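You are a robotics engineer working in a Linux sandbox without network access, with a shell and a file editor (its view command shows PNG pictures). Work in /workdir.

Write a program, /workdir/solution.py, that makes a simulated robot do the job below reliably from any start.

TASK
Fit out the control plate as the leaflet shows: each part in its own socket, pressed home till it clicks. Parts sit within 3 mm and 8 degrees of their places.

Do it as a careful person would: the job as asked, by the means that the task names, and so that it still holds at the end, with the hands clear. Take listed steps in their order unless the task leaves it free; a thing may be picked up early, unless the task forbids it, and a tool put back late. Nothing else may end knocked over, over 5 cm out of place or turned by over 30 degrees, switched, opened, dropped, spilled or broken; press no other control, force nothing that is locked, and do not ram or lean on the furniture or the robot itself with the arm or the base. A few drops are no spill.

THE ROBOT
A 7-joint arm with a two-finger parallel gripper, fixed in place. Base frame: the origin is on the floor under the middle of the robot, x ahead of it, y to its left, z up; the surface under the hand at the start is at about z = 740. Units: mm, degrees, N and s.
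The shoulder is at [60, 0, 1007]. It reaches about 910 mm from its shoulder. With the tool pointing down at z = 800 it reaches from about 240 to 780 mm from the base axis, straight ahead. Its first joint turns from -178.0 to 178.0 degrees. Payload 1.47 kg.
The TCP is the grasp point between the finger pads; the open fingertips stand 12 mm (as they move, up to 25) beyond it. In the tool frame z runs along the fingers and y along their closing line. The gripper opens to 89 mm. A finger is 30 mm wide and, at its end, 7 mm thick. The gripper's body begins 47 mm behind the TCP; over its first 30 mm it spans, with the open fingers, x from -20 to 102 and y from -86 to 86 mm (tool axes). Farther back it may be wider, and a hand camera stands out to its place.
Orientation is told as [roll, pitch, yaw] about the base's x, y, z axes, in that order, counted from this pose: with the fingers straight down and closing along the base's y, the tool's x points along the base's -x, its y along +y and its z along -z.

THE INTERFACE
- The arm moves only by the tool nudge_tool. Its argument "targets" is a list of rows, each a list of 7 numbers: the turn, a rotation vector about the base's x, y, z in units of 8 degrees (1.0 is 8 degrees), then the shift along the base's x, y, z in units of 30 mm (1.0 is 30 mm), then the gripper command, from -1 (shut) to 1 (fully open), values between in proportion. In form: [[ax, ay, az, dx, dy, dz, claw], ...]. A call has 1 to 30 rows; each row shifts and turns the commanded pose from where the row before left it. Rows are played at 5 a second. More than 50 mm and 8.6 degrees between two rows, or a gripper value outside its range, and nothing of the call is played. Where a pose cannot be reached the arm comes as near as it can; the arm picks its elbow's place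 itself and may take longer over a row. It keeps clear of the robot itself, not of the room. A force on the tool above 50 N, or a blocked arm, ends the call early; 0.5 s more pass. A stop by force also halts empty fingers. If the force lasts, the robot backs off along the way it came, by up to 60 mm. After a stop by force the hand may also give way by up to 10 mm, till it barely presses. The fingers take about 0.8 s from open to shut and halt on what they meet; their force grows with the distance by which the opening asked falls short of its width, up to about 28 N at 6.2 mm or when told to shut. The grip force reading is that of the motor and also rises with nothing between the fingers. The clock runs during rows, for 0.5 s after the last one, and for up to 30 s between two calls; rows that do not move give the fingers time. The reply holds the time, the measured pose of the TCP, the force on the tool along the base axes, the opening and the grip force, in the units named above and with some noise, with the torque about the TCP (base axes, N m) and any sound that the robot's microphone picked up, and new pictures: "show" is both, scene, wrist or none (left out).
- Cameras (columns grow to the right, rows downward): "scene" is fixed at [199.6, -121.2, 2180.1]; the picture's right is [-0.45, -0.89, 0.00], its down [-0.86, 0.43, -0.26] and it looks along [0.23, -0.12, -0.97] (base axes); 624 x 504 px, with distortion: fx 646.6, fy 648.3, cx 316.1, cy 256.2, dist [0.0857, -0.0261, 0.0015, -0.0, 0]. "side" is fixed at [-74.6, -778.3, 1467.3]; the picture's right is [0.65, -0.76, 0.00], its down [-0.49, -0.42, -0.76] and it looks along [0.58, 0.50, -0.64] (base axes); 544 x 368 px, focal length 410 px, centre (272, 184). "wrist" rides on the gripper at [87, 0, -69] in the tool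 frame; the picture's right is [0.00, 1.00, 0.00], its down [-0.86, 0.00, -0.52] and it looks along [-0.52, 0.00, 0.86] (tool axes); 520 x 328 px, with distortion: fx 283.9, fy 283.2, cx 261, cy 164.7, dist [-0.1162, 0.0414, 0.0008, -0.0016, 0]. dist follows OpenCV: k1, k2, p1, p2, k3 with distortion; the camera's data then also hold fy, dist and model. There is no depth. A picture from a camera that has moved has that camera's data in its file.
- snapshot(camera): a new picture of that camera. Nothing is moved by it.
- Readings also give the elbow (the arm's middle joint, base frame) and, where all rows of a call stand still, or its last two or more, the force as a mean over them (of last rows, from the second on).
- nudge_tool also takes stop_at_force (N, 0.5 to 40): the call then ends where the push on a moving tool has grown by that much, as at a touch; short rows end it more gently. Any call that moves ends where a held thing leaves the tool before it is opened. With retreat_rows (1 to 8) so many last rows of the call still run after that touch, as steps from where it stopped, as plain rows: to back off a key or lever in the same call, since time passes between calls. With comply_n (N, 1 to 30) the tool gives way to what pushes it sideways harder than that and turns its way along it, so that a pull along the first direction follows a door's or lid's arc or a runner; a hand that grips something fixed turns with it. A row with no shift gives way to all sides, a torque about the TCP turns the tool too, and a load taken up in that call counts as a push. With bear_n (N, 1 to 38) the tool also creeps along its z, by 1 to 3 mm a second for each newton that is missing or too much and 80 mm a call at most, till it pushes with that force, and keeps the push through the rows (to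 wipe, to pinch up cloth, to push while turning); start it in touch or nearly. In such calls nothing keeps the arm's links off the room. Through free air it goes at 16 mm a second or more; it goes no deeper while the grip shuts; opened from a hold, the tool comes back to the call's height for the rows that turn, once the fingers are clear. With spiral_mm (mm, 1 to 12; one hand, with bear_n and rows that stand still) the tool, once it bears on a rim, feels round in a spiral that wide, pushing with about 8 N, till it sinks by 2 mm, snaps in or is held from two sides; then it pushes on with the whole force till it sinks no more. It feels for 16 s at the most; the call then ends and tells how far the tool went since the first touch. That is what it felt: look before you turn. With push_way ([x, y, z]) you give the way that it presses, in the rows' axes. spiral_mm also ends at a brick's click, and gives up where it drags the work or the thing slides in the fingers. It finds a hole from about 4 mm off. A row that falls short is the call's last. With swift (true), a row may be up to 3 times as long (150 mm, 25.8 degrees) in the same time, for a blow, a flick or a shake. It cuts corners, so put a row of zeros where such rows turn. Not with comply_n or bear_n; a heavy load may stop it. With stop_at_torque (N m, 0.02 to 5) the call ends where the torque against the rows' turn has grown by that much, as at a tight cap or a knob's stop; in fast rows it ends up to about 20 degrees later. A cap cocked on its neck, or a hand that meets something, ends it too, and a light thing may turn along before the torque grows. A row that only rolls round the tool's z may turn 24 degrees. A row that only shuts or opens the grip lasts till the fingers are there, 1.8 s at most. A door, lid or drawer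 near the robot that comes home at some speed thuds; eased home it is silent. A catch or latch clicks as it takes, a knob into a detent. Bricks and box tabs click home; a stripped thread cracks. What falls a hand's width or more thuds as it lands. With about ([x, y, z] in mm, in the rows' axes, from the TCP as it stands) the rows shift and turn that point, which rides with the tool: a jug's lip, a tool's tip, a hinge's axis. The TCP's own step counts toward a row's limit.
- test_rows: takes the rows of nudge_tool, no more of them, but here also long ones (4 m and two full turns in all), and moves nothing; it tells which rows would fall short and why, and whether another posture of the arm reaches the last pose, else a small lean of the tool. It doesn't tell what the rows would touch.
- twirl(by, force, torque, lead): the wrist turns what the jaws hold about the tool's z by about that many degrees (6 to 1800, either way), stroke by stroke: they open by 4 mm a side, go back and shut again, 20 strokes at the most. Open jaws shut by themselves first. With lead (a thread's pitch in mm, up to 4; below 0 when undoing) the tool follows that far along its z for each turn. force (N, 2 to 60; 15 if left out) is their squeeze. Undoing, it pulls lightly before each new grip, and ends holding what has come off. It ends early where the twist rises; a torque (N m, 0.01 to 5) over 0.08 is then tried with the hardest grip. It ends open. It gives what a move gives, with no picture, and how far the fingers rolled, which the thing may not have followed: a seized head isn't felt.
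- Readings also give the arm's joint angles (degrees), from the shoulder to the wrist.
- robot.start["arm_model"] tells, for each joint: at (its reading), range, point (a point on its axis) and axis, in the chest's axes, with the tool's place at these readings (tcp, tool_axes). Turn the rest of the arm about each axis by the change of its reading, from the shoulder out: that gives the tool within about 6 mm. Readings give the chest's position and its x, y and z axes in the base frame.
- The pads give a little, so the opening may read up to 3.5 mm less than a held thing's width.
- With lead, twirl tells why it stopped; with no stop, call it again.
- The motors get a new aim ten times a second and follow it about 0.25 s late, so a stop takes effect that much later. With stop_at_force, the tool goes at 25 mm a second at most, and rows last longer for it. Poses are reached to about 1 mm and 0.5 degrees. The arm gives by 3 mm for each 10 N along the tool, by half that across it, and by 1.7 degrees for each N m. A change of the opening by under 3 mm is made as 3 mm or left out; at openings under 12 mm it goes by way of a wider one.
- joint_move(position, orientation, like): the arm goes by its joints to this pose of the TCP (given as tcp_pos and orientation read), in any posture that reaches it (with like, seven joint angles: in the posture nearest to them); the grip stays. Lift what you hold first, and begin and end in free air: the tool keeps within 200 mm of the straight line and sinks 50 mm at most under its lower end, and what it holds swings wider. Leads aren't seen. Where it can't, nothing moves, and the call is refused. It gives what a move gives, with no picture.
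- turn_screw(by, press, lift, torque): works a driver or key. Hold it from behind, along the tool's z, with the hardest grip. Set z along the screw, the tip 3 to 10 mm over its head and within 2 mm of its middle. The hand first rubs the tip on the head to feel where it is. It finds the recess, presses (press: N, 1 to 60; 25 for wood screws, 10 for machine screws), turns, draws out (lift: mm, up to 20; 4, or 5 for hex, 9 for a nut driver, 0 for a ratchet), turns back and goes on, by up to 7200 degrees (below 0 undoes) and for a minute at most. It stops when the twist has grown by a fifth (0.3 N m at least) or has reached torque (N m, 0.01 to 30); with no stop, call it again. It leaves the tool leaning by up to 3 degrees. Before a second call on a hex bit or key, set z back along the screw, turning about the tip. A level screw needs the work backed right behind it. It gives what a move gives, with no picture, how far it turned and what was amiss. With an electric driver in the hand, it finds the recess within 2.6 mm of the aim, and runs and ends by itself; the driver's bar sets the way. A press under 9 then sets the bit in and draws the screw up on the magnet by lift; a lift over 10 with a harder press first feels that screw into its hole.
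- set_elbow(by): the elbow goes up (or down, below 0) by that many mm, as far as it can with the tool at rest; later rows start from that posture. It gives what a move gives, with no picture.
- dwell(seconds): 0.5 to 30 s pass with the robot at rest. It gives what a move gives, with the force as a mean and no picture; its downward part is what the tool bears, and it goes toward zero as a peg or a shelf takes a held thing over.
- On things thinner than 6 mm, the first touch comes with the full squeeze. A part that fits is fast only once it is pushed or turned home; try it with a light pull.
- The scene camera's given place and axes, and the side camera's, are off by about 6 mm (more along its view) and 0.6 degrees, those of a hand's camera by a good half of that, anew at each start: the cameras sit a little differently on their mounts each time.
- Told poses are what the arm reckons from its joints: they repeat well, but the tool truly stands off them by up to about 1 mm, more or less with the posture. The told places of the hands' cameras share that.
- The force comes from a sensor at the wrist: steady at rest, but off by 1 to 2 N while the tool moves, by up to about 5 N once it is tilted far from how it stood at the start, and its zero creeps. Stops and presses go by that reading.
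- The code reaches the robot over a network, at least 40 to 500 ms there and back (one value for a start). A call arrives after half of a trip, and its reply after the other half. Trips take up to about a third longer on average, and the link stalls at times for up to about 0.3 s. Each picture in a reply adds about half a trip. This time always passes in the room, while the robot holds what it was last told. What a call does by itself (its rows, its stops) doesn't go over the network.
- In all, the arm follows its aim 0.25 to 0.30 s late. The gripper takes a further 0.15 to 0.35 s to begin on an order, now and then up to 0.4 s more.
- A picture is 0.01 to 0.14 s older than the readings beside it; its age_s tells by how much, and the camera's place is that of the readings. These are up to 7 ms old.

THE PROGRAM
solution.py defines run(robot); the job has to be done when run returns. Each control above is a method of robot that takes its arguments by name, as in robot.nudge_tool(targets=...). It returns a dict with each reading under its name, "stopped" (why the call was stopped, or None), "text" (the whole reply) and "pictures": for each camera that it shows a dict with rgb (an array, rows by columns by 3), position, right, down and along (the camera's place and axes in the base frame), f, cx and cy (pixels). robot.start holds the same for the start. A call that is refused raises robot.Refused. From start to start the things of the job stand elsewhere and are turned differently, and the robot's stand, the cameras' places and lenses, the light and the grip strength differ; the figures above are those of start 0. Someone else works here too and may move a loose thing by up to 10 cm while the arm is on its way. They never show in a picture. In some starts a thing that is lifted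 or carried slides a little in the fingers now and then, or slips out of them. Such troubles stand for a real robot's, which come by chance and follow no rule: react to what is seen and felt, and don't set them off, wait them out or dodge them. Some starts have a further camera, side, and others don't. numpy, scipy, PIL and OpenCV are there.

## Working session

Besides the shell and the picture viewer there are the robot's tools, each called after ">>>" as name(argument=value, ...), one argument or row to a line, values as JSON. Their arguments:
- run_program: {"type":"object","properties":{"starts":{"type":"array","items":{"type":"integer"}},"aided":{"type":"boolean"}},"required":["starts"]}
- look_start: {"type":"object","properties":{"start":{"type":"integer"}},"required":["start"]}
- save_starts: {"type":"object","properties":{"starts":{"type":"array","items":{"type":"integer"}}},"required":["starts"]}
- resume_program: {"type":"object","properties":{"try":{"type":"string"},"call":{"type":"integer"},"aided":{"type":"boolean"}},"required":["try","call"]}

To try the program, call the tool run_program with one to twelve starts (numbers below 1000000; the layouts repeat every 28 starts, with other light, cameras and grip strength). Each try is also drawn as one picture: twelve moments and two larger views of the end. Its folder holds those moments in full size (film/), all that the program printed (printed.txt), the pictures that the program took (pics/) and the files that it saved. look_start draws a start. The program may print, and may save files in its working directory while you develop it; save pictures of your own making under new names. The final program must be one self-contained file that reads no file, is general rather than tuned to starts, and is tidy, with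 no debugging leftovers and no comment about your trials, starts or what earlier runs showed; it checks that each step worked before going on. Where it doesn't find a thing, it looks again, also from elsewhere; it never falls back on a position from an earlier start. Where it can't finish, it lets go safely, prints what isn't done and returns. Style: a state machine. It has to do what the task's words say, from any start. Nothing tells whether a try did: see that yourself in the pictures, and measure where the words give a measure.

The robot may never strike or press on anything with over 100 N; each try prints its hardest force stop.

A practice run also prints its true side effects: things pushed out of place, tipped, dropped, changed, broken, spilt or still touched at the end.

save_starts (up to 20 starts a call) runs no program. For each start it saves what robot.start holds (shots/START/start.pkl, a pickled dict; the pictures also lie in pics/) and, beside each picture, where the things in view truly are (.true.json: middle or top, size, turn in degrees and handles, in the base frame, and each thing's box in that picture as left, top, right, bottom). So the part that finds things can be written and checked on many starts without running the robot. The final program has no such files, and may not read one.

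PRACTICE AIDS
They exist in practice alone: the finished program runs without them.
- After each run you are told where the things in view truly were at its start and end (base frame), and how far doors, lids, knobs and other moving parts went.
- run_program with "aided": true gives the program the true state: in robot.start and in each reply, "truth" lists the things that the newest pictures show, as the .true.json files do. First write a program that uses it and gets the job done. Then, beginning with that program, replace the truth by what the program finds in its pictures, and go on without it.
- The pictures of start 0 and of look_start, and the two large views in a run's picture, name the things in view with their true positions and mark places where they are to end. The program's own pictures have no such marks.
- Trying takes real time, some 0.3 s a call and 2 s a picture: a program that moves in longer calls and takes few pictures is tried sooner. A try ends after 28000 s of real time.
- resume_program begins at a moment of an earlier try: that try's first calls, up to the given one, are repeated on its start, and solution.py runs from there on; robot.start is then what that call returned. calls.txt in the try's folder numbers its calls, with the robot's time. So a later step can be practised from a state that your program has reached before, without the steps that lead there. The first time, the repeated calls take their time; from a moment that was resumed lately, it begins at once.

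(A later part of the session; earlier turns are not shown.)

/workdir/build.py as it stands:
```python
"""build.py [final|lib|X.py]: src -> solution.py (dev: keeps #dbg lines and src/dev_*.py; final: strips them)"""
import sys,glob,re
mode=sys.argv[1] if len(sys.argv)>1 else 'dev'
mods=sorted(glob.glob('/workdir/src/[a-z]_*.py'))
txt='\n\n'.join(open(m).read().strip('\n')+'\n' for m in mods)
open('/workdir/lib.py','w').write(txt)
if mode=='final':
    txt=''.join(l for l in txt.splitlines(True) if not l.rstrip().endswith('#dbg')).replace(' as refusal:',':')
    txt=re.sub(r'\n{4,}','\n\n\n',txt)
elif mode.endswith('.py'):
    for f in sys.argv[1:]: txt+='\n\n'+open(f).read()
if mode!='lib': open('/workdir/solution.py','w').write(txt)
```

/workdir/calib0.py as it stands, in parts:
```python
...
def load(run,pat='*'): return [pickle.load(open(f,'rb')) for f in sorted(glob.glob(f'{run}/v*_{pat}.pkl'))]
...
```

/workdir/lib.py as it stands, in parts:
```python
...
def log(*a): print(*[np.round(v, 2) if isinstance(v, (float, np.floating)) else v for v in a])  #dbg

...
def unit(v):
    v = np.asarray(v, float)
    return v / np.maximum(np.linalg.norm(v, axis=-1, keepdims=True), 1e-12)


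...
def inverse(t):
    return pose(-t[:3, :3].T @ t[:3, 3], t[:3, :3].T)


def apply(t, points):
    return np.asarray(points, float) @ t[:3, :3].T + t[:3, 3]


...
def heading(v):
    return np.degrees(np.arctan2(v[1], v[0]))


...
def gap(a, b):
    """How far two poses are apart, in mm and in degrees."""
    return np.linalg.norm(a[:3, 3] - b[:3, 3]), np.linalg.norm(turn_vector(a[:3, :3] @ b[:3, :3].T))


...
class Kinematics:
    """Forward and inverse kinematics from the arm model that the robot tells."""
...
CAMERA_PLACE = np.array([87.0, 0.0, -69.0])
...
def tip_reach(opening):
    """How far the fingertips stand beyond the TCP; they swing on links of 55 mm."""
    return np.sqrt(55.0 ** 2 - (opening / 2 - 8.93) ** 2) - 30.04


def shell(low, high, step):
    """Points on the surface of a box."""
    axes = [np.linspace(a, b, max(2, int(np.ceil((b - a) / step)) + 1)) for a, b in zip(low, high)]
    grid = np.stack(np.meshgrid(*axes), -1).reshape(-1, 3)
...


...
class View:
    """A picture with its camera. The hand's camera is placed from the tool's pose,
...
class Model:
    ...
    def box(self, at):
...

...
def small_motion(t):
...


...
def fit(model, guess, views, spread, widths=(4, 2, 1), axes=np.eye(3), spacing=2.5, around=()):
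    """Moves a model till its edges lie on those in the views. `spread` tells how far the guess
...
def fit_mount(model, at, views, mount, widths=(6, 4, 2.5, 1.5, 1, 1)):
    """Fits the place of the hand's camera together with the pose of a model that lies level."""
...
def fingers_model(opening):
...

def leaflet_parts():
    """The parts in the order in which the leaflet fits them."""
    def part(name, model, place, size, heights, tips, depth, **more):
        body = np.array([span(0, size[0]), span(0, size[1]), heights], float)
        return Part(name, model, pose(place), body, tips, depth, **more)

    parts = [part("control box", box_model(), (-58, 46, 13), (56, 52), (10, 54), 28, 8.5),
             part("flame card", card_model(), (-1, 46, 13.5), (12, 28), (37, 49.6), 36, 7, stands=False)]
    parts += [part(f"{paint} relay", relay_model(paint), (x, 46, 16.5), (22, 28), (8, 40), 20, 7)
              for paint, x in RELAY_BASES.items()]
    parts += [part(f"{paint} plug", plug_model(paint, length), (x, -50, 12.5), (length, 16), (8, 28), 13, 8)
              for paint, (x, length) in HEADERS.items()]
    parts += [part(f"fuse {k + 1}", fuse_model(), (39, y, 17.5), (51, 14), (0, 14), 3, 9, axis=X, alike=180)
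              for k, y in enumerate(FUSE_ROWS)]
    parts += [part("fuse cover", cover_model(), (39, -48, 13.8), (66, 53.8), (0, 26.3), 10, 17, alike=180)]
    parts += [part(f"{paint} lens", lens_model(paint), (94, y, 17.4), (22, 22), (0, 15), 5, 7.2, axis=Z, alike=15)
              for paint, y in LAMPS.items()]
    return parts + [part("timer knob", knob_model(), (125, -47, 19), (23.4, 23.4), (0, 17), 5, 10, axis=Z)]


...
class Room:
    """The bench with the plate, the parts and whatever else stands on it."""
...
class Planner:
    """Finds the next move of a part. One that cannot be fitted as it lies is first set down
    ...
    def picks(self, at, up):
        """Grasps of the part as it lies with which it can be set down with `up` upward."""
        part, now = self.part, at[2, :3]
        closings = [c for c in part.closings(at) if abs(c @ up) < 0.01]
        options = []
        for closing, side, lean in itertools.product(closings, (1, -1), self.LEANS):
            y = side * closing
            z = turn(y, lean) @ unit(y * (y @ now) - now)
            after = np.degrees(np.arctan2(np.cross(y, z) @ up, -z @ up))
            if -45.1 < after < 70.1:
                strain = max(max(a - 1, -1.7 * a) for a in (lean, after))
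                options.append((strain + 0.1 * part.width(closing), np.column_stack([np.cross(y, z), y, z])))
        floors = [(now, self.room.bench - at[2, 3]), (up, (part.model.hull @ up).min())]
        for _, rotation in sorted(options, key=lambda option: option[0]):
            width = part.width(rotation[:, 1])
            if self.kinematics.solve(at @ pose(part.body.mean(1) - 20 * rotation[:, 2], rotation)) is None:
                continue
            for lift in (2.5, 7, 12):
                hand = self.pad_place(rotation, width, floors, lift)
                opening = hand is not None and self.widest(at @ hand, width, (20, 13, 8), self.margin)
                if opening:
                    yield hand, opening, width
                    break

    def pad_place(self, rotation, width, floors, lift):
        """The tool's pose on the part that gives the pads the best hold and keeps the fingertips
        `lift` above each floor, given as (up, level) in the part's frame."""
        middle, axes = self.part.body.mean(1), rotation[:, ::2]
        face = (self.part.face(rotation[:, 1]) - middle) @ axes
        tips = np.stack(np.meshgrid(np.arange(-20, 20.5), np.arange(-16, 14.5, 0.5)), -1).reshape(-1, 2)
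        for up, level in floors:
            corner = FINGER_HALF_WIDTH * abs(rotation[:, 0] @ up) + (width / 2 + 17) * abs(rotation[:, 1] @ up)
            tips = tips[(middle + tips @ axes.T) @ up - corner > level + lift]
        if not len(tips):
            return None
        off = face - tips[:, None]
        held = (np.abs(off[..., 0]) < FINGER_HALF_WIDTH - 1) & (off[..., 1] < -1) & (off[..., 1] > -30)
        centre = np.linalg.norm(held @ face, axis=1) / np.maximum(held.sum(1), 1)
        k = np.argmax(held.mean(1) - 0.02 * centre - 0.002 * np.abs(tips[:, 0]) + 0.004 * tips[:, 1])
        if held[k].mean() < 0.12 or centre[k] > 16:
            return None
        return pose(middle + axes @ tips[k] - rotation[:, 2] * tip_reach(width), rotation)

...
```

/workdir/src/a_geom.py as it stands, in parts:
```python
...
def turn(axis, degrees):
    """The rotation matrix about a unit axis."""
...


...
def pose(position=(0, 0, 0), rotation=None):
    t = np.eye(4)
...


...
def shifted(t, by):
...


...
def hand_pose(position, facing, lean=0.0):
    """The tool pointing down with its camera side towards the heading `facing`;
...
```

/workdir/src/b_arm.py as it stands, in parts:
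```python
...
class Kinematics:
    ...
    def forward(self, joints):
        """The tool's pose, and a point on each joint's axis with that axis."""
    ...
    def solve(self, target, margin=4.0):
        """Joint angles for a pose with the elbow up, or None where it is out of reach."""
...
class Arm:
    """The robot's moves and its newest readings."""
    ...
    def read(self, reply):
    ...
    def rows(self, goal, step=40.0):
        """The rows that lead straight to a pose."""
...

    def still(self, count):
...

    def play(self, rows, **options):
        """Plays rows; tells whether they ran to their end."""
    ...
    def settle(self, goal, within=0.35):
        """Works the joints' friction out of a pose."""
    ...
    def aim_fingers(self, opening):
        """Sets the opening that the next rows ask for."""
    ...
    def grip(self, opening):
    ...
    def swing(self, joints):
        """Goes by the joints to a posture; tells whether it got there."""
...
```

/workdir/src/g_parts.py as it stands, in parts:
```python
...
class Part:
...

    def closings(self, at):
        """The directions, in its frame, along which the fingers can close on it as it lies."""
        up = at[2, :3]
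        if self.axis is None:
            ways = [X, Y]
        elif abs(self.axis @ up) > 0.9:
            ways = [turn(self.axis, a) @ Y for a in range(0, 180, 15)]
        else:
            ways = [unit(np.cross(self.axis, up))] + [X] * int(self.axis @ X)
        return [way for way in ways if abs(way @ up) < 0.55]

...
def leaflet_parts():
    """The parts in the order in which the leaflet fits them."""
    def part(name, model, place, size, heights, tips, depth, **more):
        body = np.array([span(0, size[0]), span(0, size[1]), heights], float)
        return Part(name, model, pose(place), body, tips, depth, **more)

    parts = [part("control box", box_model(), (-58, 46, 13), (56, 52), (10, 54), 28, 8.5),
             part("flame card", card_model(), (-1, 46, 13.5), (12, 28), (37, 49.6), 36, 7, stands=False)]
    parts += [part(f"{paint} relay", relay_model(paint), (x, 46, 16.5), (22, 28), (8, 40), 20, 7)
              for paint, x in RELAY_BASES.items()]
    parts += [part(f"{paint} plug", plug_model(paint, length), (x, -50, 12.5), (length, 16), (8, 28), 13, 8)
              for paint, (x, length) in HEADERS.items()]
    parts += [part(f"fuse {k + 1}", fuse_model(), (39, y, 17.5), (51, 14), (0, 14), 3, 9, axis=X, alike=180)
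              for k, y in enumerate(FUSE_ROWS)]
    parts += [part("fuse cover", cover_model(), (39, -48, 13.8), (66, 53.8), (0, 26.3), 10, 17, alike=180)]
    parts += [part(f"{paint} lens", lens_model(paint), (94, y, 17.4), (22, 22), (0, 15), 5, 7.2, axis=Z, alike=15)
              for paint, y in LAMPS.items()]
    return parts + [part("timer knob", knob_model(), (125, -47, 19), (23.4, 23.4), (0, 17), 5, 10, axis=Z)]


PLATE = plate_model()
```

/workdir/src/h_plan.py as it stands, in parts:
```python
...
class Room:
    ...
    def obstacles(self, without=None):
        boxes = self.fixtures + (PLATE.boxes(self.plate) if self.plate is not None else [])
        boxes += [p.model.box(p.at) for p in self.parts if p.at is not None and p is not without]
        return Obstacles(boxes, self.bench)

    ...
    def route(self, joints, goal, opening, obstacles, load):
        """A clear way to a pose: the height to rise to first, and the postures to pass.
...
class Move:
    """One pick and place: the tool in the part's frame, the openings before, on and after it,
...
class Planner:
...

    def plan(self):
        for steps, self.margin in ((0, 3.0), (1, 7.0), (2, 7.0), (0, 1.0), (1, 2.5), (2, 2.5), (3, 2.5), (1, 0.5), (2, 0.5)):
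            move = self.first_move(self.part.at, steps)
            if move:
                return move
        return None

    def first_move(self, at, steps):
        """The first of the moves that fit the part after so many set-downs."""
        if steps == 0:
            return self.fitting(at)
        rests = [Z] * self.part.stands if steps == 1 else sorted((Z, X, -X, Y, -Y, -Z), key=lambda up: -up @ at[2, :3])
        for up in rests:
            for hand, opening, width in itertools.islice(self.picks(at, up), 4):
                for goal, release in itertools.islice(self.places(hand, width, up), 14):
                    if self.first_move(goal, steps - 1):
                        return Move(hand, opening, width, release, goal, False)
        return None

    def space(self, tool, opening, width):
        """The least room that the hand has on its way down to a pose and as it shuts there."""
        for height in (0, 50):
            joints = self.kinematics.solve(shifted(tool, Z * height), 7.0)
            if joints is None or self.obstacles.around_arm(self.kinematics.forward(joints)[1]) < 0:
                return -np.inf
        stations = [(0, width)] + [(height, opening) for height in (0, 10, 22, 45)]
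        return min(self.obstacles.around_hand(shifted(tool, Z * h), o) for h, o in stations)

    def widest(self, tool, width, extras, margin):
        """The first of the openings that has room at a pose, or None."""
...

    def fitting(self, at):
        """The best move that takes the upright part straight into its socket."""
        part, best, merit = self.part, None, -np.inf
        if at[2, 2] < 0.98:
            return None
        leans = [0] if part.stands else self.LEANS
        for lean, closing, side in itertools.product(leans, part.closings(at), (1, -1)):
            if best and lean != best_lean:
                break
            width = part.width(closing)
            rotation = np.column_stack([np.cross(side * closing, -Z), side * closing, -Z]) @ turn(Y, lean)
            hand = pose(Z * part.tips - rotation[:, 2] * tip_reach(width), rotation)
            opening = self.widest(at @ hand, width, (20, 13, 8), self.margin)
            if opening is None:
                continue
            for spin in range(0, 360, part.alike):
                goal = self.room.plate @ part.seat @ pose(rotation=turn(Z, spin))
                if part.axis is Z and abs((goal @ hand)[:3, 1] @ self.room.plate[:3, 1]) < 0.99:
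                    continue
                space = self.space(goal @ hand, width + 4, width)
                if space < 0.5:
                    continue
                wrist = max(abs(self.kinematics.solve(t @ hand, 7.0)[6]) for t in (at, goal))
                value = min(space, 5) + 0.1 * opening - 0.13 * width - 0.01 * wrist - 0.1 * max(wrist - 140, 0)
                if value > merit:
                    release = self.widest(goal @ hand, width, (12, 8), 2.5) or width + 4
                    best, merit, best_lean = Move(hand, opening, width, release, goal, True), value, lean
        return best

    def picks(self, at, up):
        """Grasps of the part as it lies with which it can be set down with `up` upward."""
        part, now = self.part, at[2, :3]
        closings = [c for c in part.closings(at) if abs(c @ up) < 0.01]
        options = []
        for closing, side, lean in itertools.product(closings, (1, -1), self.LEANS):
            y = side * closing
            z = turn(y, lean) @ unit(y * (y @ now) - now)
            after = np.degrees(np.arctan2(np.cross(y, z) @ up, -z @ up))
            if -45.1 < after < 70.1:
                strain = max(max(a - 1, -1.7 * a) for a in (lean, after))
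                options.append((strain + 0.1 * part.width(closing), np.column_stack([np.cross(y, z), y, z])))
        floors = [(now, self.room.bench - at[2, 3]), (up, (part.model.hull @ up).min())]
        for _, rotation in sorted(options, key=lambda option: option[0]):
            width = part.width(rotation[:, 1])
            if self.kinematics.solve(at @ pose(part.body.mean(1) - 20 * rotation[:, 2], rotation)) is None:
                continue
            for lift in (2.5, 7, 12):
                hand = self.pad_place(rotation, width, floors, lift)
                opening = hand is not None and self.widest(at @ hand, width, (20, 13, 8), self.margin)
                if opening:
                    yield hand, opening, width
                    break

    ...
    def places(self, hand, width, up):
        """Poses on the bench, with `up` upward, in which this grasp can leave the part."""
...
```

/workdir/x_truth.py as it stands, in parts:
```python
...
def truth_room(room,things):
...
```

```bash
cd /workdir && python3 - <<'E'
s=open('src/h_plan.py').read()
s=s.replace("boxes += [p.model.box(p.at) for p","boxes += [p.box() for p")
a=s.index('    def plan(self):'); b=s.index('    def space(self')
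s=s[:a]+'''    def plan(self):
        self.seatings = list(self.seat_grasps())
        for steps, self.margin in ((0, 3.0), (1, 7.0), (2, 7.0), (0, 1.0), (1, 2.5), (2, 2.5), (3, 2.5), (1, 0.5), (2, 0.5)):
            move = self.seatings and self.first_move(self.part.at, steps)
            if move:
                return move
        return None

    def first_move(self, at, steps):
        """The first of the moves that fit the part after so many set-downs."""
        if steps == 0:
            return self.fitting(at)
        rests = sorted((Z, X, -X, Y, -Y, -Z), key=lambda up: -up @ at[2, :3])
        for up in [up for up in rests[1:5] if up[2] > rests[0][2]] + rests[:1]:
            if 1 - up[2] >= steps or (up[2] > 0 and not self.part.stands):
                continue
            for hand, opening, width in itertools.islice(self.picks(at, up), 3):
                for goal, release in itertools.islice(self.places(hand, width, up), 12):
                    if self.first_move(goal, steps - 1):
                        return Move(hand, opening, width, release, goal, False)
        return None

'''+s[b:]
a=s.index('    def fitting(self'); b=s.index('    def picks(self')
s=s[:a]+'''    def seat_grasps(self):
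        """The grasps that have room at the socket: (tool on the part, width, goal, release, merit)."""
        part, plate = self.part, self.room.plate
        ways = [Y] if part.axis is Z else part.closings(np.eye(4))
        for lean, closing, side, spin in itertools.product([0] if part.stands else self.LEANS, ways, (1, -1),
                                                           range(0, 360, part.alike)):
            width, goal = part.width(closing), plate @ part.seat @ pose(rotation=turn(Z, spin))
            y = side * (turn(Z, -spin) @ closing if part.axis is Z else closing)
            rotation = np.column_stack([np.cross(y, -Z), y, -Z]) @ turn(Y, lean)
            hand = pose(Z * part.tips - rotation[:, 2] * tip_reach(width), rotation)
            space = self.space(goal @ hand, width + 4, width)
            if space > 0.5:
                release = self.widest(goal @ hand, width, (12, 8), 2.5) or width + 4
                yield hand, width, goal, release, min(space, 5) - 0.13 * width - abs(lean) - self.wrist_cost(goal @ hand)

    def wrist_cost(self, tool):
        roll = abs(self.kinematics.solve(tool)[6])
        return 0.005 * roll + 0.1 * max(roll - 140, 0)

    def fitting(self, at):
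        """The best move that takes the upright part straight into its socket."""
        options = []
        for hand, width, goal, release, merit in self.seatings if at[2, 2] > 0.98 else ():
            opening = self.widest(at @ hand, width, (20, 13, 8), self.margin)
            if opening:
                options.append((merit + 0.1 * opening - self.wrist_cost(at @ hand), Move(hand, opening, width, release, goal, True)))
        return max(options, key=lambda option: option[0])[1] if options else None

'''+s[b:]
open('src/h_plan.py','w').write(s)
s=open('src/g_parts.py').read()
s=s.replace('''    def closings(self, at):''','''    def box(self):
        """The room that it takes; a dome counts only up to its rim."""
        if self.axis is Z:
            return self.at @ pose(self.body.mean(1)), np.ptp(self.body, axis=1) / 2
        return self.model.box(self.at)

    def closings(self, at):''')
open('src/g_parts.py','w').write(s)
E
python3 build.py lib && timeout 280 python3 tplan.py 0 1 2 3 4 5 6 7 8 9 10 11 12 13 > /tmp/a.txt & cd /workdir; sleep 3; timeout 280 python3 tplan.py 14 15 16 17 18 19 20 21 22 23 24 25 26 27 > /tmp/b.txt; wait; cat /tmp/a.txt /tmp/b.txt
```

```text
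0 F F -30>60,F -30>60,F 5>5,-30>60,F 0>0,55>-35,F 0>0,60>-30,F 60>-30,F 10>10,F F F 25>25,F F F | 5s 0.7
1 F F 0>0,-30>60,F -30>60,F 0>0,55>-35,F 0>0,-30>60,F 0>0,60>-30,F 0>0,55>-35,F F F 5>5,F F F F | 5s 1.1
2 F F 60>-30,F -30>60,F 60>-30,F 0>0,60>-30,F -30>60,F 60>-30,F F 0>0,F F 30>30,F F F | 4s 0.7
3 F F 60>-30,F -30>60,F 60>-30,F 5>5,-30>60,F 60>-30,F -30>60,F F F 5>5,F 5>5,F F F | 4s 0.7
4 F F 60>-30,F FAIL 0>0,60>-30,F -30>60,F 0>0,60>-30,F 0>0,60>-30,F F F 20>20,F F F F | 3s 0.6
5 F F 60>-30,F -30>60,F 60>-30,F 0>0,55>-35,F 60>-30,F -30>60,F F F F F F F | 3s 0.6
6 F F-10 60>-30,F 60>-30,F 60>-30,F 0>0,60>-30,F -30>60,F 0>0,60>-30,F F F F F F F | 4s 1.0
7 F F 0>0,60>-30,F 0>0,60>-30,F 60>-30,F 0>0,-30>60,F 60>-30,F 60>-30,F F F F F F F | 3s 0.6
8 F F 0>0,50>-40,F 60>-30,F 60>-30,F 60>-30,F -30>60,F -30>60,F F 20>20,F 45>45,F F F F | 4s 0.7
9 F F 0>0,60>-30,F 60>-30,F 0>0,60>-30,F 60>-30,F 0>0,60>-30,F 60>-30,F 5>5,F F F F F F | 4s 0.7
10 F F -30>60,F -30>60,F -30>60,F 0>0,-30>60,F -30>60,F -30>60,F F F F F F F | 3s 0.6
11 F F 15>15,-30>60,F 60>-30,F -30>60,F -30>60,F 60>-30,F 60>-30,F F F 5>5,F 10>10,F F F | 3s 0.6
12 F F 60>-30,F -30>60,F 60>-30,F 0>0,60>-30,F -30>60,F 0>0,60>-30,F F F 30>30,F F F F | 4s 0.8
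13 F F 60>-30,F -30>60,F 0>0,60>-30,F -30>60,F 0>0,60>-30,F 60>-30,F F F F F F 5>5,F | 5s 1.5
14 F F -30>60,F 0>0,60>-30,F 0>0,60>-30,F 60>-30,F -30>60,F -30>60,F F F F F 15>15,F F | 4s 0.6
15 F F 60>-30,F -30>60,F 0>0,60>-30,F -30>60,F -30>60,F 0>0,60>-30,F F 5>5,F 40>40,F F F F | 4s 0.7
16 F F 0>0,60>-30,F 60>-30,F FAIL 60>-30,F 60>-30,F 0>0,55>-35,F FAIL F 5>5,F F F F | 20s 17.3
17 F F 10>10,-30>60,F 5>5,-30>60,F 0>0,60>-30,F 60>-30,F 60>-30,F 60>-30,F F F F F F F | 5s 0.6
18 F F -30>60,F 60>-30,F 60>-30,F 60>-30,F 0>0,60>-30,F -30>60,F F 10>10,F F F F F | 4s 0.9
19 F F 60>-30,F 60>-30,F 5>5,60>-30,F -30>60,F 60>-30,F 60>-30,F F 25>25,F 25>25,F F F 5>5,F | 5s 1.4
20 F F 60>-30,F 60>-30,F 60>-30,F 55>-35,F 60>-30,F -30>60,F F F F F F F | 3s 0.6
21 F F -30>60,F -30>60,F 60>-30,F 60>-30,F 0>0,50>-40,F FAIL F F F F F F | 4s 0.8
22 F F 60>-30,F 60>-30,F 60>-30,F 0>0,60>-30,F 0>0,-30>60,F -30>60,F F F F F F F | 4s 0.6
23 F F 25>25,-30>60,F 60>-30,F 60>-30,F 60>-30,F -30>60,F 60>-30,F F F F F F F | 3s 0.6
24 F F 60>-30,F 60>-30,F 60>-30,F -30>60,F 0>0,55>-35,F 60>-30,F F F 30>30,F 20>20,F F F | 4s 0.8
25 F F 60>-30,F -30>60,F 60>-30,F -30>60,F 60>-30,F 60>-30,F F F F 10>10,F F F | 4s 0.7
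26 F F 30>30,-30>60,F -30>60,F 60>-30,F 60>-30,F -30>60,F 60>-30,F F F F F 25>25,F 40>40,F | 5s 0.7
27 F F -30>60,F 0>0,55>-35,F -30>60,F 60>-30,F -30>60,F 0>0,60>-30,F F F 20>20,F F F 25>25,F | 5s 0.7
```

```bash
cd /workdir && cat > /tmp/t.py <<'E'
from lib import *
import json,glob,sys
exec(open('x_truth.py').read())
for s,n in ((4,'blue relay'),(16,'yellow relay'),(16,'fuse 2'),(21,'white plug')):
    st=pickle.load(open(f'shots/{s}/start.pkl','rb')); K=Kinematics(st); room=Room(K); things=[]
    for f in glob.glob(f'shots/{s}/pics/*.true.json'): things+=json.load(open(f))['things']
    truth_room(room,things); room.fixtures.pop()
    p=[p for p in room.parts if p.name==n][0]; d=p.at[:2,3]-K.shoulder[:2]
    print(s,n,p.at[:3,3],np.linalg.norm(d),'radial dot x,y,z',unit(d)@p.at[:2,:3], 'plate',room.plate[:2,3],heading(room.plate[:3,0]), apply(inverse(room.plate),p.at[:3,3]))
    P=Planner(room,p); print(len(list(P.seat_grasps())))
E
timeout 100 python3 -c "exec(open('/tmp/t.py').read())"
```

```text
4 blue relay [ 740.16 -264.68  751.  ] 729.768726985404 radial dot x,y,z [ 0.   -1.   -0.05] plate [ 590. -140.] -90.0 [124.68 150.16  11.  ]
4
16 yellow relay [ 675.79 -492.98  751.  ] 788.6562677452902 radial dot x,y,z [-0.   -0.98  0.22] plate [590. -90.] -90.0 [402.98  85.79  11.  ]
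4
16 fuse 2 [ 451. -311.  740.] 499.44533234379116 radial dot x,y,z [-0.84 -0.54  0.  ] plate [590. -90.] -90.0 [ 221. -139.    0.]
8
21 white plug [650.53 460.89 748.  ] 749.3308345904358 radial dot x,y,z [ 0.97  0.   -0.26] plate [536.  13.] -90.0 [-447.89  114.53    8.  ]
3
```

```bash
cd /workdir && python3 - <<'E'
s=open('src/g_parts.py').read()
a=s.index('    def closings(self'); b=s.index('def leaflet_parts')
s=s[:a]+'''    def closings(self, at):
        """The directions, in its frame, along which the fingers can close on it as it lies."""
        up = at[2, :3]
        if self.axis is None:
            ways = [X, Y, Z]
        elif abs(self.axis @ up) > 0.9:
            ways = [turn(self.axis, a) @ Y for a in range(0, 180, 15)]
        else:
            ways = [unit(np.cross(self.axis, up)), self.axis]
        return [way for way in ways if abs(way @ up) < 0.55]

    def across_round(self, closing):
        return self.axis is not None and abs(self.axis @ closing) < 0.5

    def width(self, closing):
        size = np.append(np.ptp(self.body, axis=1)[:2], self.model.high[2])
        return size[1] if self.across_round(closing) else np.abs(closing) @ size

    def face(self, closing):
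        """Points midway between the two places where pads that close this way can bear."""
        grid = np.stack(np.meshgrid(*[np.linspace(a, b, 9)[1:-1] for a, b in self.body]), -1).reshape(-1, 3)
        middle = self.body.mean(1)
        if self.across_round(closing):
            return middle + np.outer(np.unique((grid - middle) @ self.axis), self.axis)
        return grid[np.abs((grid - middle) @ closing) < 1e-6] + closing * (closing @ (self.model.high[2] / 2 * Z - middle))


'''+s[b:]
open('src/g_parts.py','w').write(s)
s=open('src/h_plan.py').read()
s=s.replace('''        middle, axes = self.part.body.mean(1), rotation[:, ::2]
        face = (self.part.face(rotation[:, 1]) - middle) @ axes
''','''        face, axes = self.part.face(rotation[:, 1]), rotation[:, ::2]
        middle = face.mean(0)
        face = (face - middle) @ axes
''')
s=s.replace("options.append((strain + 0.1 * part.width(closing),","options.append((strain + 0.1 * part.width(closing) + 25 * abs(closing[2]),")
open('src/h_plan.py','w').write(s)
E
python3 build.py lib && timeout 280 python3 tplan.py 4 21; cat > /tmp/t.py <<'E'
from lib import *
import json,glob,sys
exec(open('x_truth.py').read())
s=16
things=[]
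for f in glob.glob(f'shots/{s}/pics/*.true.json'): things+=json.load(open(f))['things']
for t in {(t['name'],tuple(t['centre']),t['yaw']) for t in things}:
    if np.hypot(t[1][0]-451,t[1][1]+311)<130: print(t)
E
python3 /tmp/t.py 2>&1 || python3 -c "exec(open('/tmp/t.py').read())"
```

```text
4 F F 60>-30,F 5>5,60>-30,F 0>0,60>-30,F -30>60,F 0>0,60>-30,F 0>0,60>-30,F F F 20>20,F F F F | 4s 0.6
21 F F -30>60,F -30>60,F 60>-30,F 60>-30,F 0>0,50>-40,F 10>10,-30>60,F F F F F F F | 4s 0.8
('ceramic fuse', (451.0, -311.0, 747.0), 109.0)
```

```bash
cd /workdir && python3 - <<'E'
s=open('src/h_plan.py').read()
s=s.replace("ways = [Y] if part.axis is Z else part.closings(np.eye(4))","ways = [X, Y] if part.axis is None else [Y]")
open('src/h_plan.py','w').write(s)
s=open('src/g_parts.py').read()
s=s.replace("(51, 14), (0, 14), 3, 9,","(51, 14), (0, 14), 4, 9,")
open('src/g_parts.py','w').write(s)
E
python3 build.py lib && timeout 280 python3 tplan.py 16 5
cat > x5.py <<'E'
class Ex:
    def __init__(s,robot):
        s.arm=Arm(robot); s.room=Room(s.arm.kinematics); s.mount=np.eye(4); s.n=0; s.robot=robot; s.held=None
    def look(s,tag):
        a=s.arm; a.play(a.still(2),show='wrist'); p=a.pictures['wrist']
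        pickle.dump(dict(p,tool=a.tool,opening=a.opening,tag=tag,truth=a.reply.get('truth'),mount=s.mount,plate=s.room.plate),open(f'v{s.n:03d}_{tag.replace(" ","_")}.pkl','wb')); s.n+=1
        v=View(p,a.tool,s.mount); v.screens=[(fingers_model(a.opening),a.tool)]; return v
    def travel(s,goal,part=None,hand=None):
        a=s.arm; load=np.zeros((0,3)) if part is None else apply(inverse(hand),shell(part.model.low,part.model.high,9))
        r=s.room.route(a.joints,goal,a.opening,s.room.obstacles(part),load)
        if r is None: log('NO ROUTE'); return False
        t=a.reply['time_s']
        if r[0]>1: a.move(shifted(a.tool,Z*r[0]))
        for q in r[1]:
            if not a.swing(q): log('swing failed',gap(a.tool,a.kinematics.forward(q)[0])); return False
        a.move(goal); log('  travel',r[0],len(r[1]),a.reply['time_s']-t,'s'); return True
    def calib(s):
        room=s.room; V=[]; c=room.plate[:3,3]; az=heading(c[:2]-(60,0))
        for f,l,d in ((0,20,250),(90,15,230),(-90,15,230),(0,-10,240),(150,-10,240),(-150,-10,240)):
            T=hand_pose((0,0,0),az+f,l); T[:3,3]=c-T[:3,:3]@(CAMERA_PLACE+d*np.array([-.395,0,.919]))
            if s.arm.kinematics.solve(T) is not None and s.travel(T): V.append(s.look('plate'))
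        s.mount,F=fit_mount(PLATE,room.plate,V,s.mount); room.plate=F.pose; room.bench=F.pose[2,3]
        log('calib',len(V),small_motion(s.mount)*[1,1,1,57.3,57.3,57.3],F.pose[:3,3],heading(F.pose[:3,0]),F.support)
        for p in room.parts:
            if p.at is not None: p.at[2,3]+=room.bench-740
    def inhand(s,p,hand,v):
        F=fit(p.model,s.arm.tool@inverse(hand),[v],(2.5,.3,2,.5,4,.5),(5,3,1.5,1),s.arm.tool[:3,:3],1.5,[(PLATE,s.room.plate)])
        h=inverse(F.pose)@s.arm.tool; log('  in hand',small_motion(inverse(h)@hand)*[1,1,1,57.3,57.3,57.3],F.support,F.points); return h
    def do(s,p):
        a,room=s.arm,s.room
        for k in range(4):
            m=Planner(room,p).plan()
            if m is None: log('NO PLAN'); return
            if not s.travel(shifted(p.at@m.hand,Z*50)): return
            if a.opening<80: a.grip(88.8)
            F=fit(p.model,p.at,[s.look(p.name)],(6,6,.3,.2,.2,8),(6,3,1.5,1),spacing=1.5)
            log(p.name,'found',F.pose[:3,3]-p.at[:3,3],gap(F.pose,p.at)[1],F.support,'| lean',heading([-(p.at@m.hand)[2,2],(p.at@m.hand)[2,0]]),m.opening,m.width,m.release,m.fits); p.at=F.pose
            G=p.at@m.hand; a.aim_fingers(m.opening); a.play(a.rows(shifted(G,Z*35),8)+a.still(2)); a.move(shifted(G,Z*5),12); a.move(G,stop_at_force=8); a.settle(G,.6); log('  at',a.tool[:3,3]-G[:3,3],a.force,a.opening)
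            a.grip(0); log('  gripped',a.opening,a.reply['grasp_force'],a.force)
            hand=inverse(p.at)@a.tool; hand[:3,:3]=m.hand[:3,:3]; hand[:3,3]+=m.hand[:3,1]*(m.hand[:3,1]@(m.hand[:3,3]-hand[:3,3]))
            a.move(shifted(a.tool,Z*20),8); log('  lifted',a.opening,a.force)
            if m.fits: return s.insert(p,m,hand)
            if not s.travel(shifted(m.goal@hand,Z*15),p,hand): return
            hand=s.inhand(p,hand,s.look(p.name+' held')); G=m.goal@hand
            a.move(shifted(G,Z*3),8); a.settle(shifted(G,Z*3),.7); a.play(a.rows(shifted(G,-Z*2),.7),stop_at_force=2); a.play(a.still(3)); log('  set',a.tool[:3,3]-G[:3,3],a.force,a.opening)
            a.grip(m.release); a.move(shifted(a.tool,Z*30),10); p.at=m.goal
    def insert(s,p,m,hand):
        a,room=s.arm,s.room; up=Z*(p.depth+5)
        if not s.travel(shifted(m.goal@hand,up+Z*4),p,hand): return
        v=s.look(p.name+' hover'); hand=s.inhand(p,hand,v); v.screens.append((p.model,a.tool@inverse(hand)))
        F=fit(PLATE,room.plate,[v],(1.5,1.5,1,.15,.15,.3),(3,1.5,1),spacing=3); goal=F.pose@inverse(room.plate)@m.goal
        log('  plate',goal[:3,3]-m.goal[:3,3],gap(goal,m.goal)[1],F.support,F.points)
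        G=goal@hand; a.move(shifted(G,up-Z*3),5); a.settle(shifted(G,up-Z*3),.3); log('  ready',a.tool[:3,3]-G[:3,3],a.force)
        for k in range(14):
            a.play(a.rows(shifted(G,Z*(a.tool[2,3]-G[2,3]-30)),1.0)[:2]+a.still(3),stop_at_force=30); log('   ',a.tool[:3,3]-G[:3,3],a.force,a.opening)
            if a.force[2]>33 or 'click' in a.reply['text']: log(a.reply['text'].split('truth')[0][:700]); break
        s.look(p.name+' pushed'); a.grip(m.release); a.move(shifted(a.tool,Z*45),12); a.grip(88.8)
        v=s.look(p.name+' done'); F=fit(p.model,goal,[v],(1,1,4,2,2,3),(5,3,1.5,1),spacing=1.5,around=[(PLATE,room.plate)])
        log('  seen',(inverse(goal)@F.pose)[:3,3],gap(goal,F.pose)[1],F.support); p.at=goal
def run(robot):
    s=Ex(robot); things=list(robot.start['truth']); a=s.arm
    a.swing(a.kinematics.solve(hand_pose((60,-380,1050),-90))); things+=robot.snapshot(camera='scene')['truth']
    a.swing(a.kinematics.solve(hand_pose((380,0,1000),0)))
    truth_room(s.room,things); s.calib()
    for p in s.room.parts:
        if p.at is None: log(p.name,'unknown')
        else: s.do(p)
    s.travel(hand_pose((350,0,1000),0)); s.look('end')
E
python3 build.py x_truth.py x5.py
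```

```text
16 F F 0>0,60>-30,F 60>-30,F 20>20,60>-30,F 60>-30,F 60>-30,F 0>0,55>-35,F FAIL F 5>5,F F F F | 21s 17.7
5 F F 60>-30,F -30>60,F 60>-30,F 0>0,55>-35,F 60>-30,F -30>60,F F F F F F F | 3s 0.6
```

>>> run_program(
  starts=[5,22],
  aided=true,
)

```text
start 5: the program ran to its end; ended at 1201 s after 624 calls; force stops 0; side effects: none; picture: runs/010_start5/film.png
truly, at the start (base frame, mm): control plate middle [536.0, 206.0, 762.0], turned -91.0 degrees; control box middle [334.0, 293.0, 767.0], turned -84.0 degrees; orange relay middle [380.0, -122.0, 751.0], turned 121.0 degrees; blue relay middle [482.0, -99.0, 751.0], turned -175.0 degrees; yellow relay middle [527.0, -228.0, 751.0], turned 27.0 degrees; flame card middle [477.0, 514.0, 770.0], turned -93.0 degrees; green terminal plug middle [672.0, 305.0, 748.0], turned 149.0 degrees; brown terminal plug middle [591.0, 579.0, 748.0], turned 11.0 degrees; white terminal plug middle [541.0, 403.0, 748.0], turned -155.0 degrees; ceramic fuse middle [331.0, 172.0, 747.0], turned -20.0 degrees; ceramic fuse middle [655.0, 38.0, 747.0], turned -75.0 degrees; fuse cover middle [426.0, -28.0, 753.0], turned 103.0 degrees; red lamp lens middle [761.0, -119.0, 749.0], turned 33.0 degrees; green lamp lens middle [336.0, 424.0, 749.0], turned 151.0 degrees; timer knob middle [669.0, 230.0, 749.0], turned -134.0 degrees; fuse cradle middle [560.0, 5.0, 744.0], turned -90.0 degrees
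truly, at the end (base frame, mm): control plate middle [537.0, 207.0, 762.0], turned -91.0 degrees; control box middle [584.0, 263.0, 780.0], turned -91.0 degrees; orange relay middle [582.0, 167.0, 777.0], turned -91.0 degrees; blue relay middle [506.0, -146.0, 751.0], turned 170.0 degrees; yellow relay middle [580.0, 86.0, 777.0], turned -91.0 degrees; flame card middle [583.0, 206.0, 779.0], turned -91.0 degrees; green terminal plug middle [490.0, 316.0, 767.0], turned -91.0 degrees; brown terminal plug middle [488.0, 266.0, 767.0], turned -91.0 degrees; white terminal plug middle [454.0, 430.0, 754.0], turned 146.0 degrees; ceramic fuse middle [500.0, 168.0, 769.0], turned 89.0 degrees; ceramic fuse middle [476.0, 170.0, 770.0], turned 89.0 degrees; fuse cover middle [488.0, 169.0, 769.0], turned 88.0 degrees; red lamp lens middle [507.0, 113.0, 768.0], turned 133.0 degrees; green lamp lens middle [469.0, 114.0, 768.0], turned 179.0 degrees; timer knob middle [487.0, 83.0, 769.0], turned -87.0 degrees; fuse cradle middle [560.0, 5.0, 744.0], turned -90.0 degrees
] [-8.7 -2.6 17.8] 21.6
    [-0.44 -0.49 -0.57] [-9.8 -2.6 21. ] 21.6
    [-0.04 -0.39 -1.77] [-10.1  -2.6  22.2] 21.6
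    [-0.14 -0.09 -3.07] [-11.6  -2.8  24.6] 21.6
    [-0.14  0.01 -4.37] [-13.2  -3.2  26.6] 21.6
    [-0.14  0.01 -4.47] [-15.   -3.7  30.7] 21.6
  seen [-0.03  0.49  0.41] 1.08 0.7
  travel 0.0 1 4.9 s
green lens found [ 0.17 -0.37  0.  ] 0.36 0.79 | lean 0.0 42.0 22.0 26.0 True
  at [0.13 0.47 0.08] [ 0.1 -0.3 -0.1] 42.0
  gripped 22.0 27.6 [0.  0.1 0.6]
  lifted 22.0 [-0.1 -0.1 -0.4]
  travel 35.14 1 5.3 s
  in hand [-0.39 -0.09  0.35  0.01  0.13 -0.  ] 0.49 188
  plate [0.93 0.16 0.27] 0.2 0.46 1895
  ready [-0.03 -0.15  8.99] [ 0.2 -0.2  0. ]
    [-0.43 -0.45  6.99] [ 0.   0.  -0.2] 22.0
    [-0.13 -0.35  4.99] [-0.1  0.  -0.2] 22.0
    [-0.03 -0.35  3.79] [ 0.  -0.1 -0.2] 22.0
    [ 0.07 -0.45  1.79] [0.2 0.  0. ] 22.0
    [-0.13 -0.15  0.79] [-0.6 -0.7  5.1] 22.0
    [ 0.07 -0.15  0.79] [-1.4 -1.2  6.9] 22.0
    [ 0.17 -0.15  0.69] [-1.8 -2.2 10.8] 22.0
    [ 0.27 -0.15  0.59] [-3.9 -2.7 15.3] 22.0
   ~ {'heard': 'snap'} None
    [-0.13 -0.65 -0.41] [-5.1 -3.  18.1] 22.0
    [ 0.37 -0.65 -1.31] [-6.2 -3.4 20.7] 22.0
    [ 0.27 -0.25 -3.51] [-5.9 -2.9 20.7] 22.0
    [ 0.07  0.35 -5.91] [-7.4 -2.6 20.8] 22.0
    [ 0.07  0.45 -6.01] [-10.   -3.6  25.5] 22.0
    [ 0.17  0.45 -6.01] [-11.3  -2.8  29.9] 22.0
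  seen [0.11 0.   0.15] 0.37 0.64
  travel 22.36 1 5.5 s
timer knob found [-0.28 -0.8   0.14] 3.69 0.83 | lean 0.0 43.4 23.4 27.4 True
  at [-0.13  0.11  0.28] [ 0.3 -0.1 -0.1] 43.1
  gripped 23.1 27.9 [ 0.3  0.  -0.1]
  lifted 23.1 [ 0.4  0.2 -0.1]
  travel 64.9 1 5.6 s
  in hand [-1.08 -0.07  0.82  0.02  2.47 -0.07] 0.75 182
  plate [1.13 0.13 0.08] 0.2 0.5 1802
  ready [-0.39  0.24 11.12] [ 0.5 -0.2  0. ]
    [-0.39  0.54  9.22] [ 0.4 -0.2 -0.1] 23.1
    [-0.19  0.34  7.42] [ 0.6 -0.7  0. ] 23.1
    [-0.09 -0.06  5.52] [ 0.4 -0.6 -0.1] 23.1
    [ 0.01 -0.16  3.42] [ 0.  -0.6 -0.3] 23.1
    [-0.09 -0.26  1.52] [-0.1 -0.6  0.9] 23.1
    [-0.09 -0.26  1.32] [-1.6 -0.7  4.4] 23.1
    [-0.09 -0.26  1.12] [-3.9 -1.3  9.3] 23.1
    [-0.09 -0.26  1.12] [-5.  -1.5 11.4] 23.1
    [ 0.21 -0.26  1.02] [-5.4 -2.4 14.9] 23.1
   ~ {'heard': 'snap'} None
    [ 0.21 -0.46  0.02] [-8.3 -2.5 18.6] 23.1
    [ 0.21 -0.26 -0.78] [-9.9 -3.6 21.4] 23.1
    [ 0.11 -0.26 -2.38] [-10.   -2.5  22.6] 23.1
    [ 0.01 -0.06 -4.48] [-10.1  -2.6  23.5] 23.1
    [ 0.11  0.34 -5.28] [-11.1  -2.7  25.7] 23.1
  seen [-0.68 -0.19  1.56] 1.92 0.81
  travel 0.0 1 4.2 s

start 22: the program ran to its end; ended at 411 s after 258 calls; force stops 6, the hardest at 56 N; side effects: cp terminal2 is still touched; picture: runs/010_start22/film.png
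truly, at the start (base frame, mm): control plate middle [561.0, -39.0, 762.0], turned -90.0 degrees; control box middle [304.0, 252.0, 767.0], turned 157.0 degrees; orange relay middle [296.0, -398.0, 751.0], turned -51.0 degrees; blue relay middle [452.0, -215.0, 751.0], turned 10.0 degrees; yellow relay middle [388.0, -295.0, 751.0], turned -28.0 degrees; flame card middle [552.0, 187.0, 770.0], turned -72.0 degrees; green terminal plug middle [690.0, 97.0, 748.0], turned 135.0 degrees; brown terminal plug middle [664.0, 215.0, 748.0], turned 119.0 degrees; white terminal plug middle [353.0, 127.0, 748.0], turned -120.0 degrees; ceramic fuse middle [392.0, -117.0, 747.0], turned -177.0 degrees; ceramic fuse middle [414.0, -39.0, 747.0], turned 36.0 degrees; fuse cover middle [353.0, -501.0, 753.0], turned -78.0 degrees; red lamp lens middle [465.0, -525.0, 749.0], turned -111.0 degrees; green lamp lens middle [411.0, 202.0, 749.0], turned 94.0 degrees; timer knob middle [458.0, 377.0, 749.0], turned -58.0 degrees; fuse cradle middle [560.0, -295.0, 744.0], turned -90.0 degrees
truly, at the end (base frame, mm): control plate middle [561.0, -39.0, 762.0], turned -90.0 degrees; control box middle [607.0, 19.0, 780.0], turned -90.0 degrees; orange relay middle [471.0, -192.0, 754.0], turned -137.0 degrees; blue relay middle [679.0, 47.0, 751.0], turned 112.0 degrees; yellow relay middle [681.0, 162.0, 751.0], turned 30.0 degrees; flame card middle [608.0, -38.0, 779.0], turned -90.0 degrees; green terminal plug middle [511.0, 72.0, 773.0], turned -90.0 degrees; brown terminal plug middle [614.0, 197.0, 769.0], turned 145.0 degrees; white terminal plug middle [353.0, 127.0, 748.0], turned -120.0 degrees; ceramic fuse middle [392.0, -117.0, 747.0], turned -177.0 degrees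; ceramic fuse middle [414.0, -39.0, 747.0], turned 36.0 degrees; fuse cover middle [353.0, -501.0, 753.0], turned -78.0 degrees; red lamp lens middle [465.0, -525.0, 749.0], turned -111.0 degrees; green lamp lens middle [411.0, 202.0, 749.0], turned 94.0 degrees; timer knob middle [458.0, 377.0, 749.0], turned -58.0 degrees; plug block middle [542.0, 218.0, 746.0], turned -72.0 degrees
  0.3 -0.3] 35.6
  gripped 16.0 27.7 [ 0.3  0.3 -0.3]
  lifted 16.0 [ 0.1  0.2 -1. ]
  travel 9.02 1 5.0 s
  in hand [  5.63   0.2  -11.34   0.12   0.19   0.07] 0.64 396
  plate [ 0.51 -0.48  0.32] 0.25 0.38 904
  ready [0.1  0.47 9.47] [ 0.   0.1 -0.9]
    [0.2  0.47 8.57] [-0.1  0.1 -0.2] 16.0
    [0.2  0.87 7.27] [-1.4 -0.3  2.9] 16.0
    [0.2  0.87 6.77] [-2.7 -0.4  5.6] 16.0
    [0.1  0.47 6.77] [-5.4 -1.  10.8] 16.0
    [0.2  0.37 6.67] [-7.6 -1.4 15.3] 16.0
    [0.1  0.37 6.67] [-9.8 -1.6 19.7] 16.0
    [0.1  0.37 6.67] [-12.1  -2.   24.2] 16.0
    [0.1  0.47 6.57] [-14.4  -2.2  28.5] 16.0
    [0.1  0.37 6.57] [-15.4  -2.4  30.3] 16.0
    [0.1  0.47 6.57] [-17.4  -2.7  35. ] 16.0
time_s: 349.2
tcp_pos: [511.4, 63.7, 786.1]
orientation: [-0.1, -0.1, -90.0]
ft_force: [-17.4, -2.7, 35.0]
mean force: [-17.37, -2.65, 34.88]
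wrist_torque: [0.13, 0.24, -0.06]
opening: 16.0
grasp_force: 28.4
joint angles: [7.7, 15.3, 0.3, 131.3, -0.4, 33.5, -81.6]
elbow: [186.9, 17.9, 1275.9]
joints allow a turn about the tool's z of: [300.0, -130.0]
chest position: [-0.7, -0.2, 1007.0]
chest axes: [[1.0, 0.0, 0.001], [0.0, 1.0, 0.0001], [-0.001, -0.0001, 1.0]]
stops so far: 4, the hardest at 56 N
  seen [-1.5   0.05  7.42] 10.37 0.68
  travel 23.91 1 4.9 s
brown plug found [-0.11 -0.33  0.01] 0.29 0.77 | lean 0.0 50.0 30.0 50.0 False
  at [-0.15  0.15 -0.23] [ 0.1  0.1 -0.3] 49.7
  gripped 30.0 27.5 [ 0.1  0.2 -0.2]
  lifted 30.0 [ 0.1  0.4 -0.5]
  travel 9.96 1 3.6 s
  in hand [ 0.09  0.1   0.23 -0.02 -0.04  0.15] 0.64 296
   ~ {} stopped in row 3: the force on the tool passed its limit at 50 N (the readings are from after the stop); the commanded pose is now the measured one
   ~ {} stopped in row 3: the force on the tool changed by as much as was asked; the commanded pose now lies on the row's line, as far along as the tool got
  set [1.7  0.47 9.26] [0.2 0.1 0.1] 30.0
  travel 0.0 1 3.4 s
brown plug found [-1.58  1.71 -0.13] 7.69 0.2 | lean -30.0 50.0 30.0 50.0 False
   ~ {} stopped in row 2: the force on the tool changed by as much as was asked; the commanded pose now lies on the row's line, as far along as the tool got
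  at [-0.6   0.35  5.29] [-20.6  -8.7  42.9] 53.6
   ~ {} stopped in row 1: the force on the tool passed its limit at 51 N (the readings are from after the stop); the commanded pose is now the measured one
  gripped 43.9 1.0 [-4.  -3.7  3.3]
  lifted 31.2 [-1.6 -2.2 -0.4]
NO ROUTE
NO ROUTE
NO ROUTE
NO ROUTE
NO ROUTE
NO ROUTE
NO ROUTE
NO ROUTE
NO ROUTE
```

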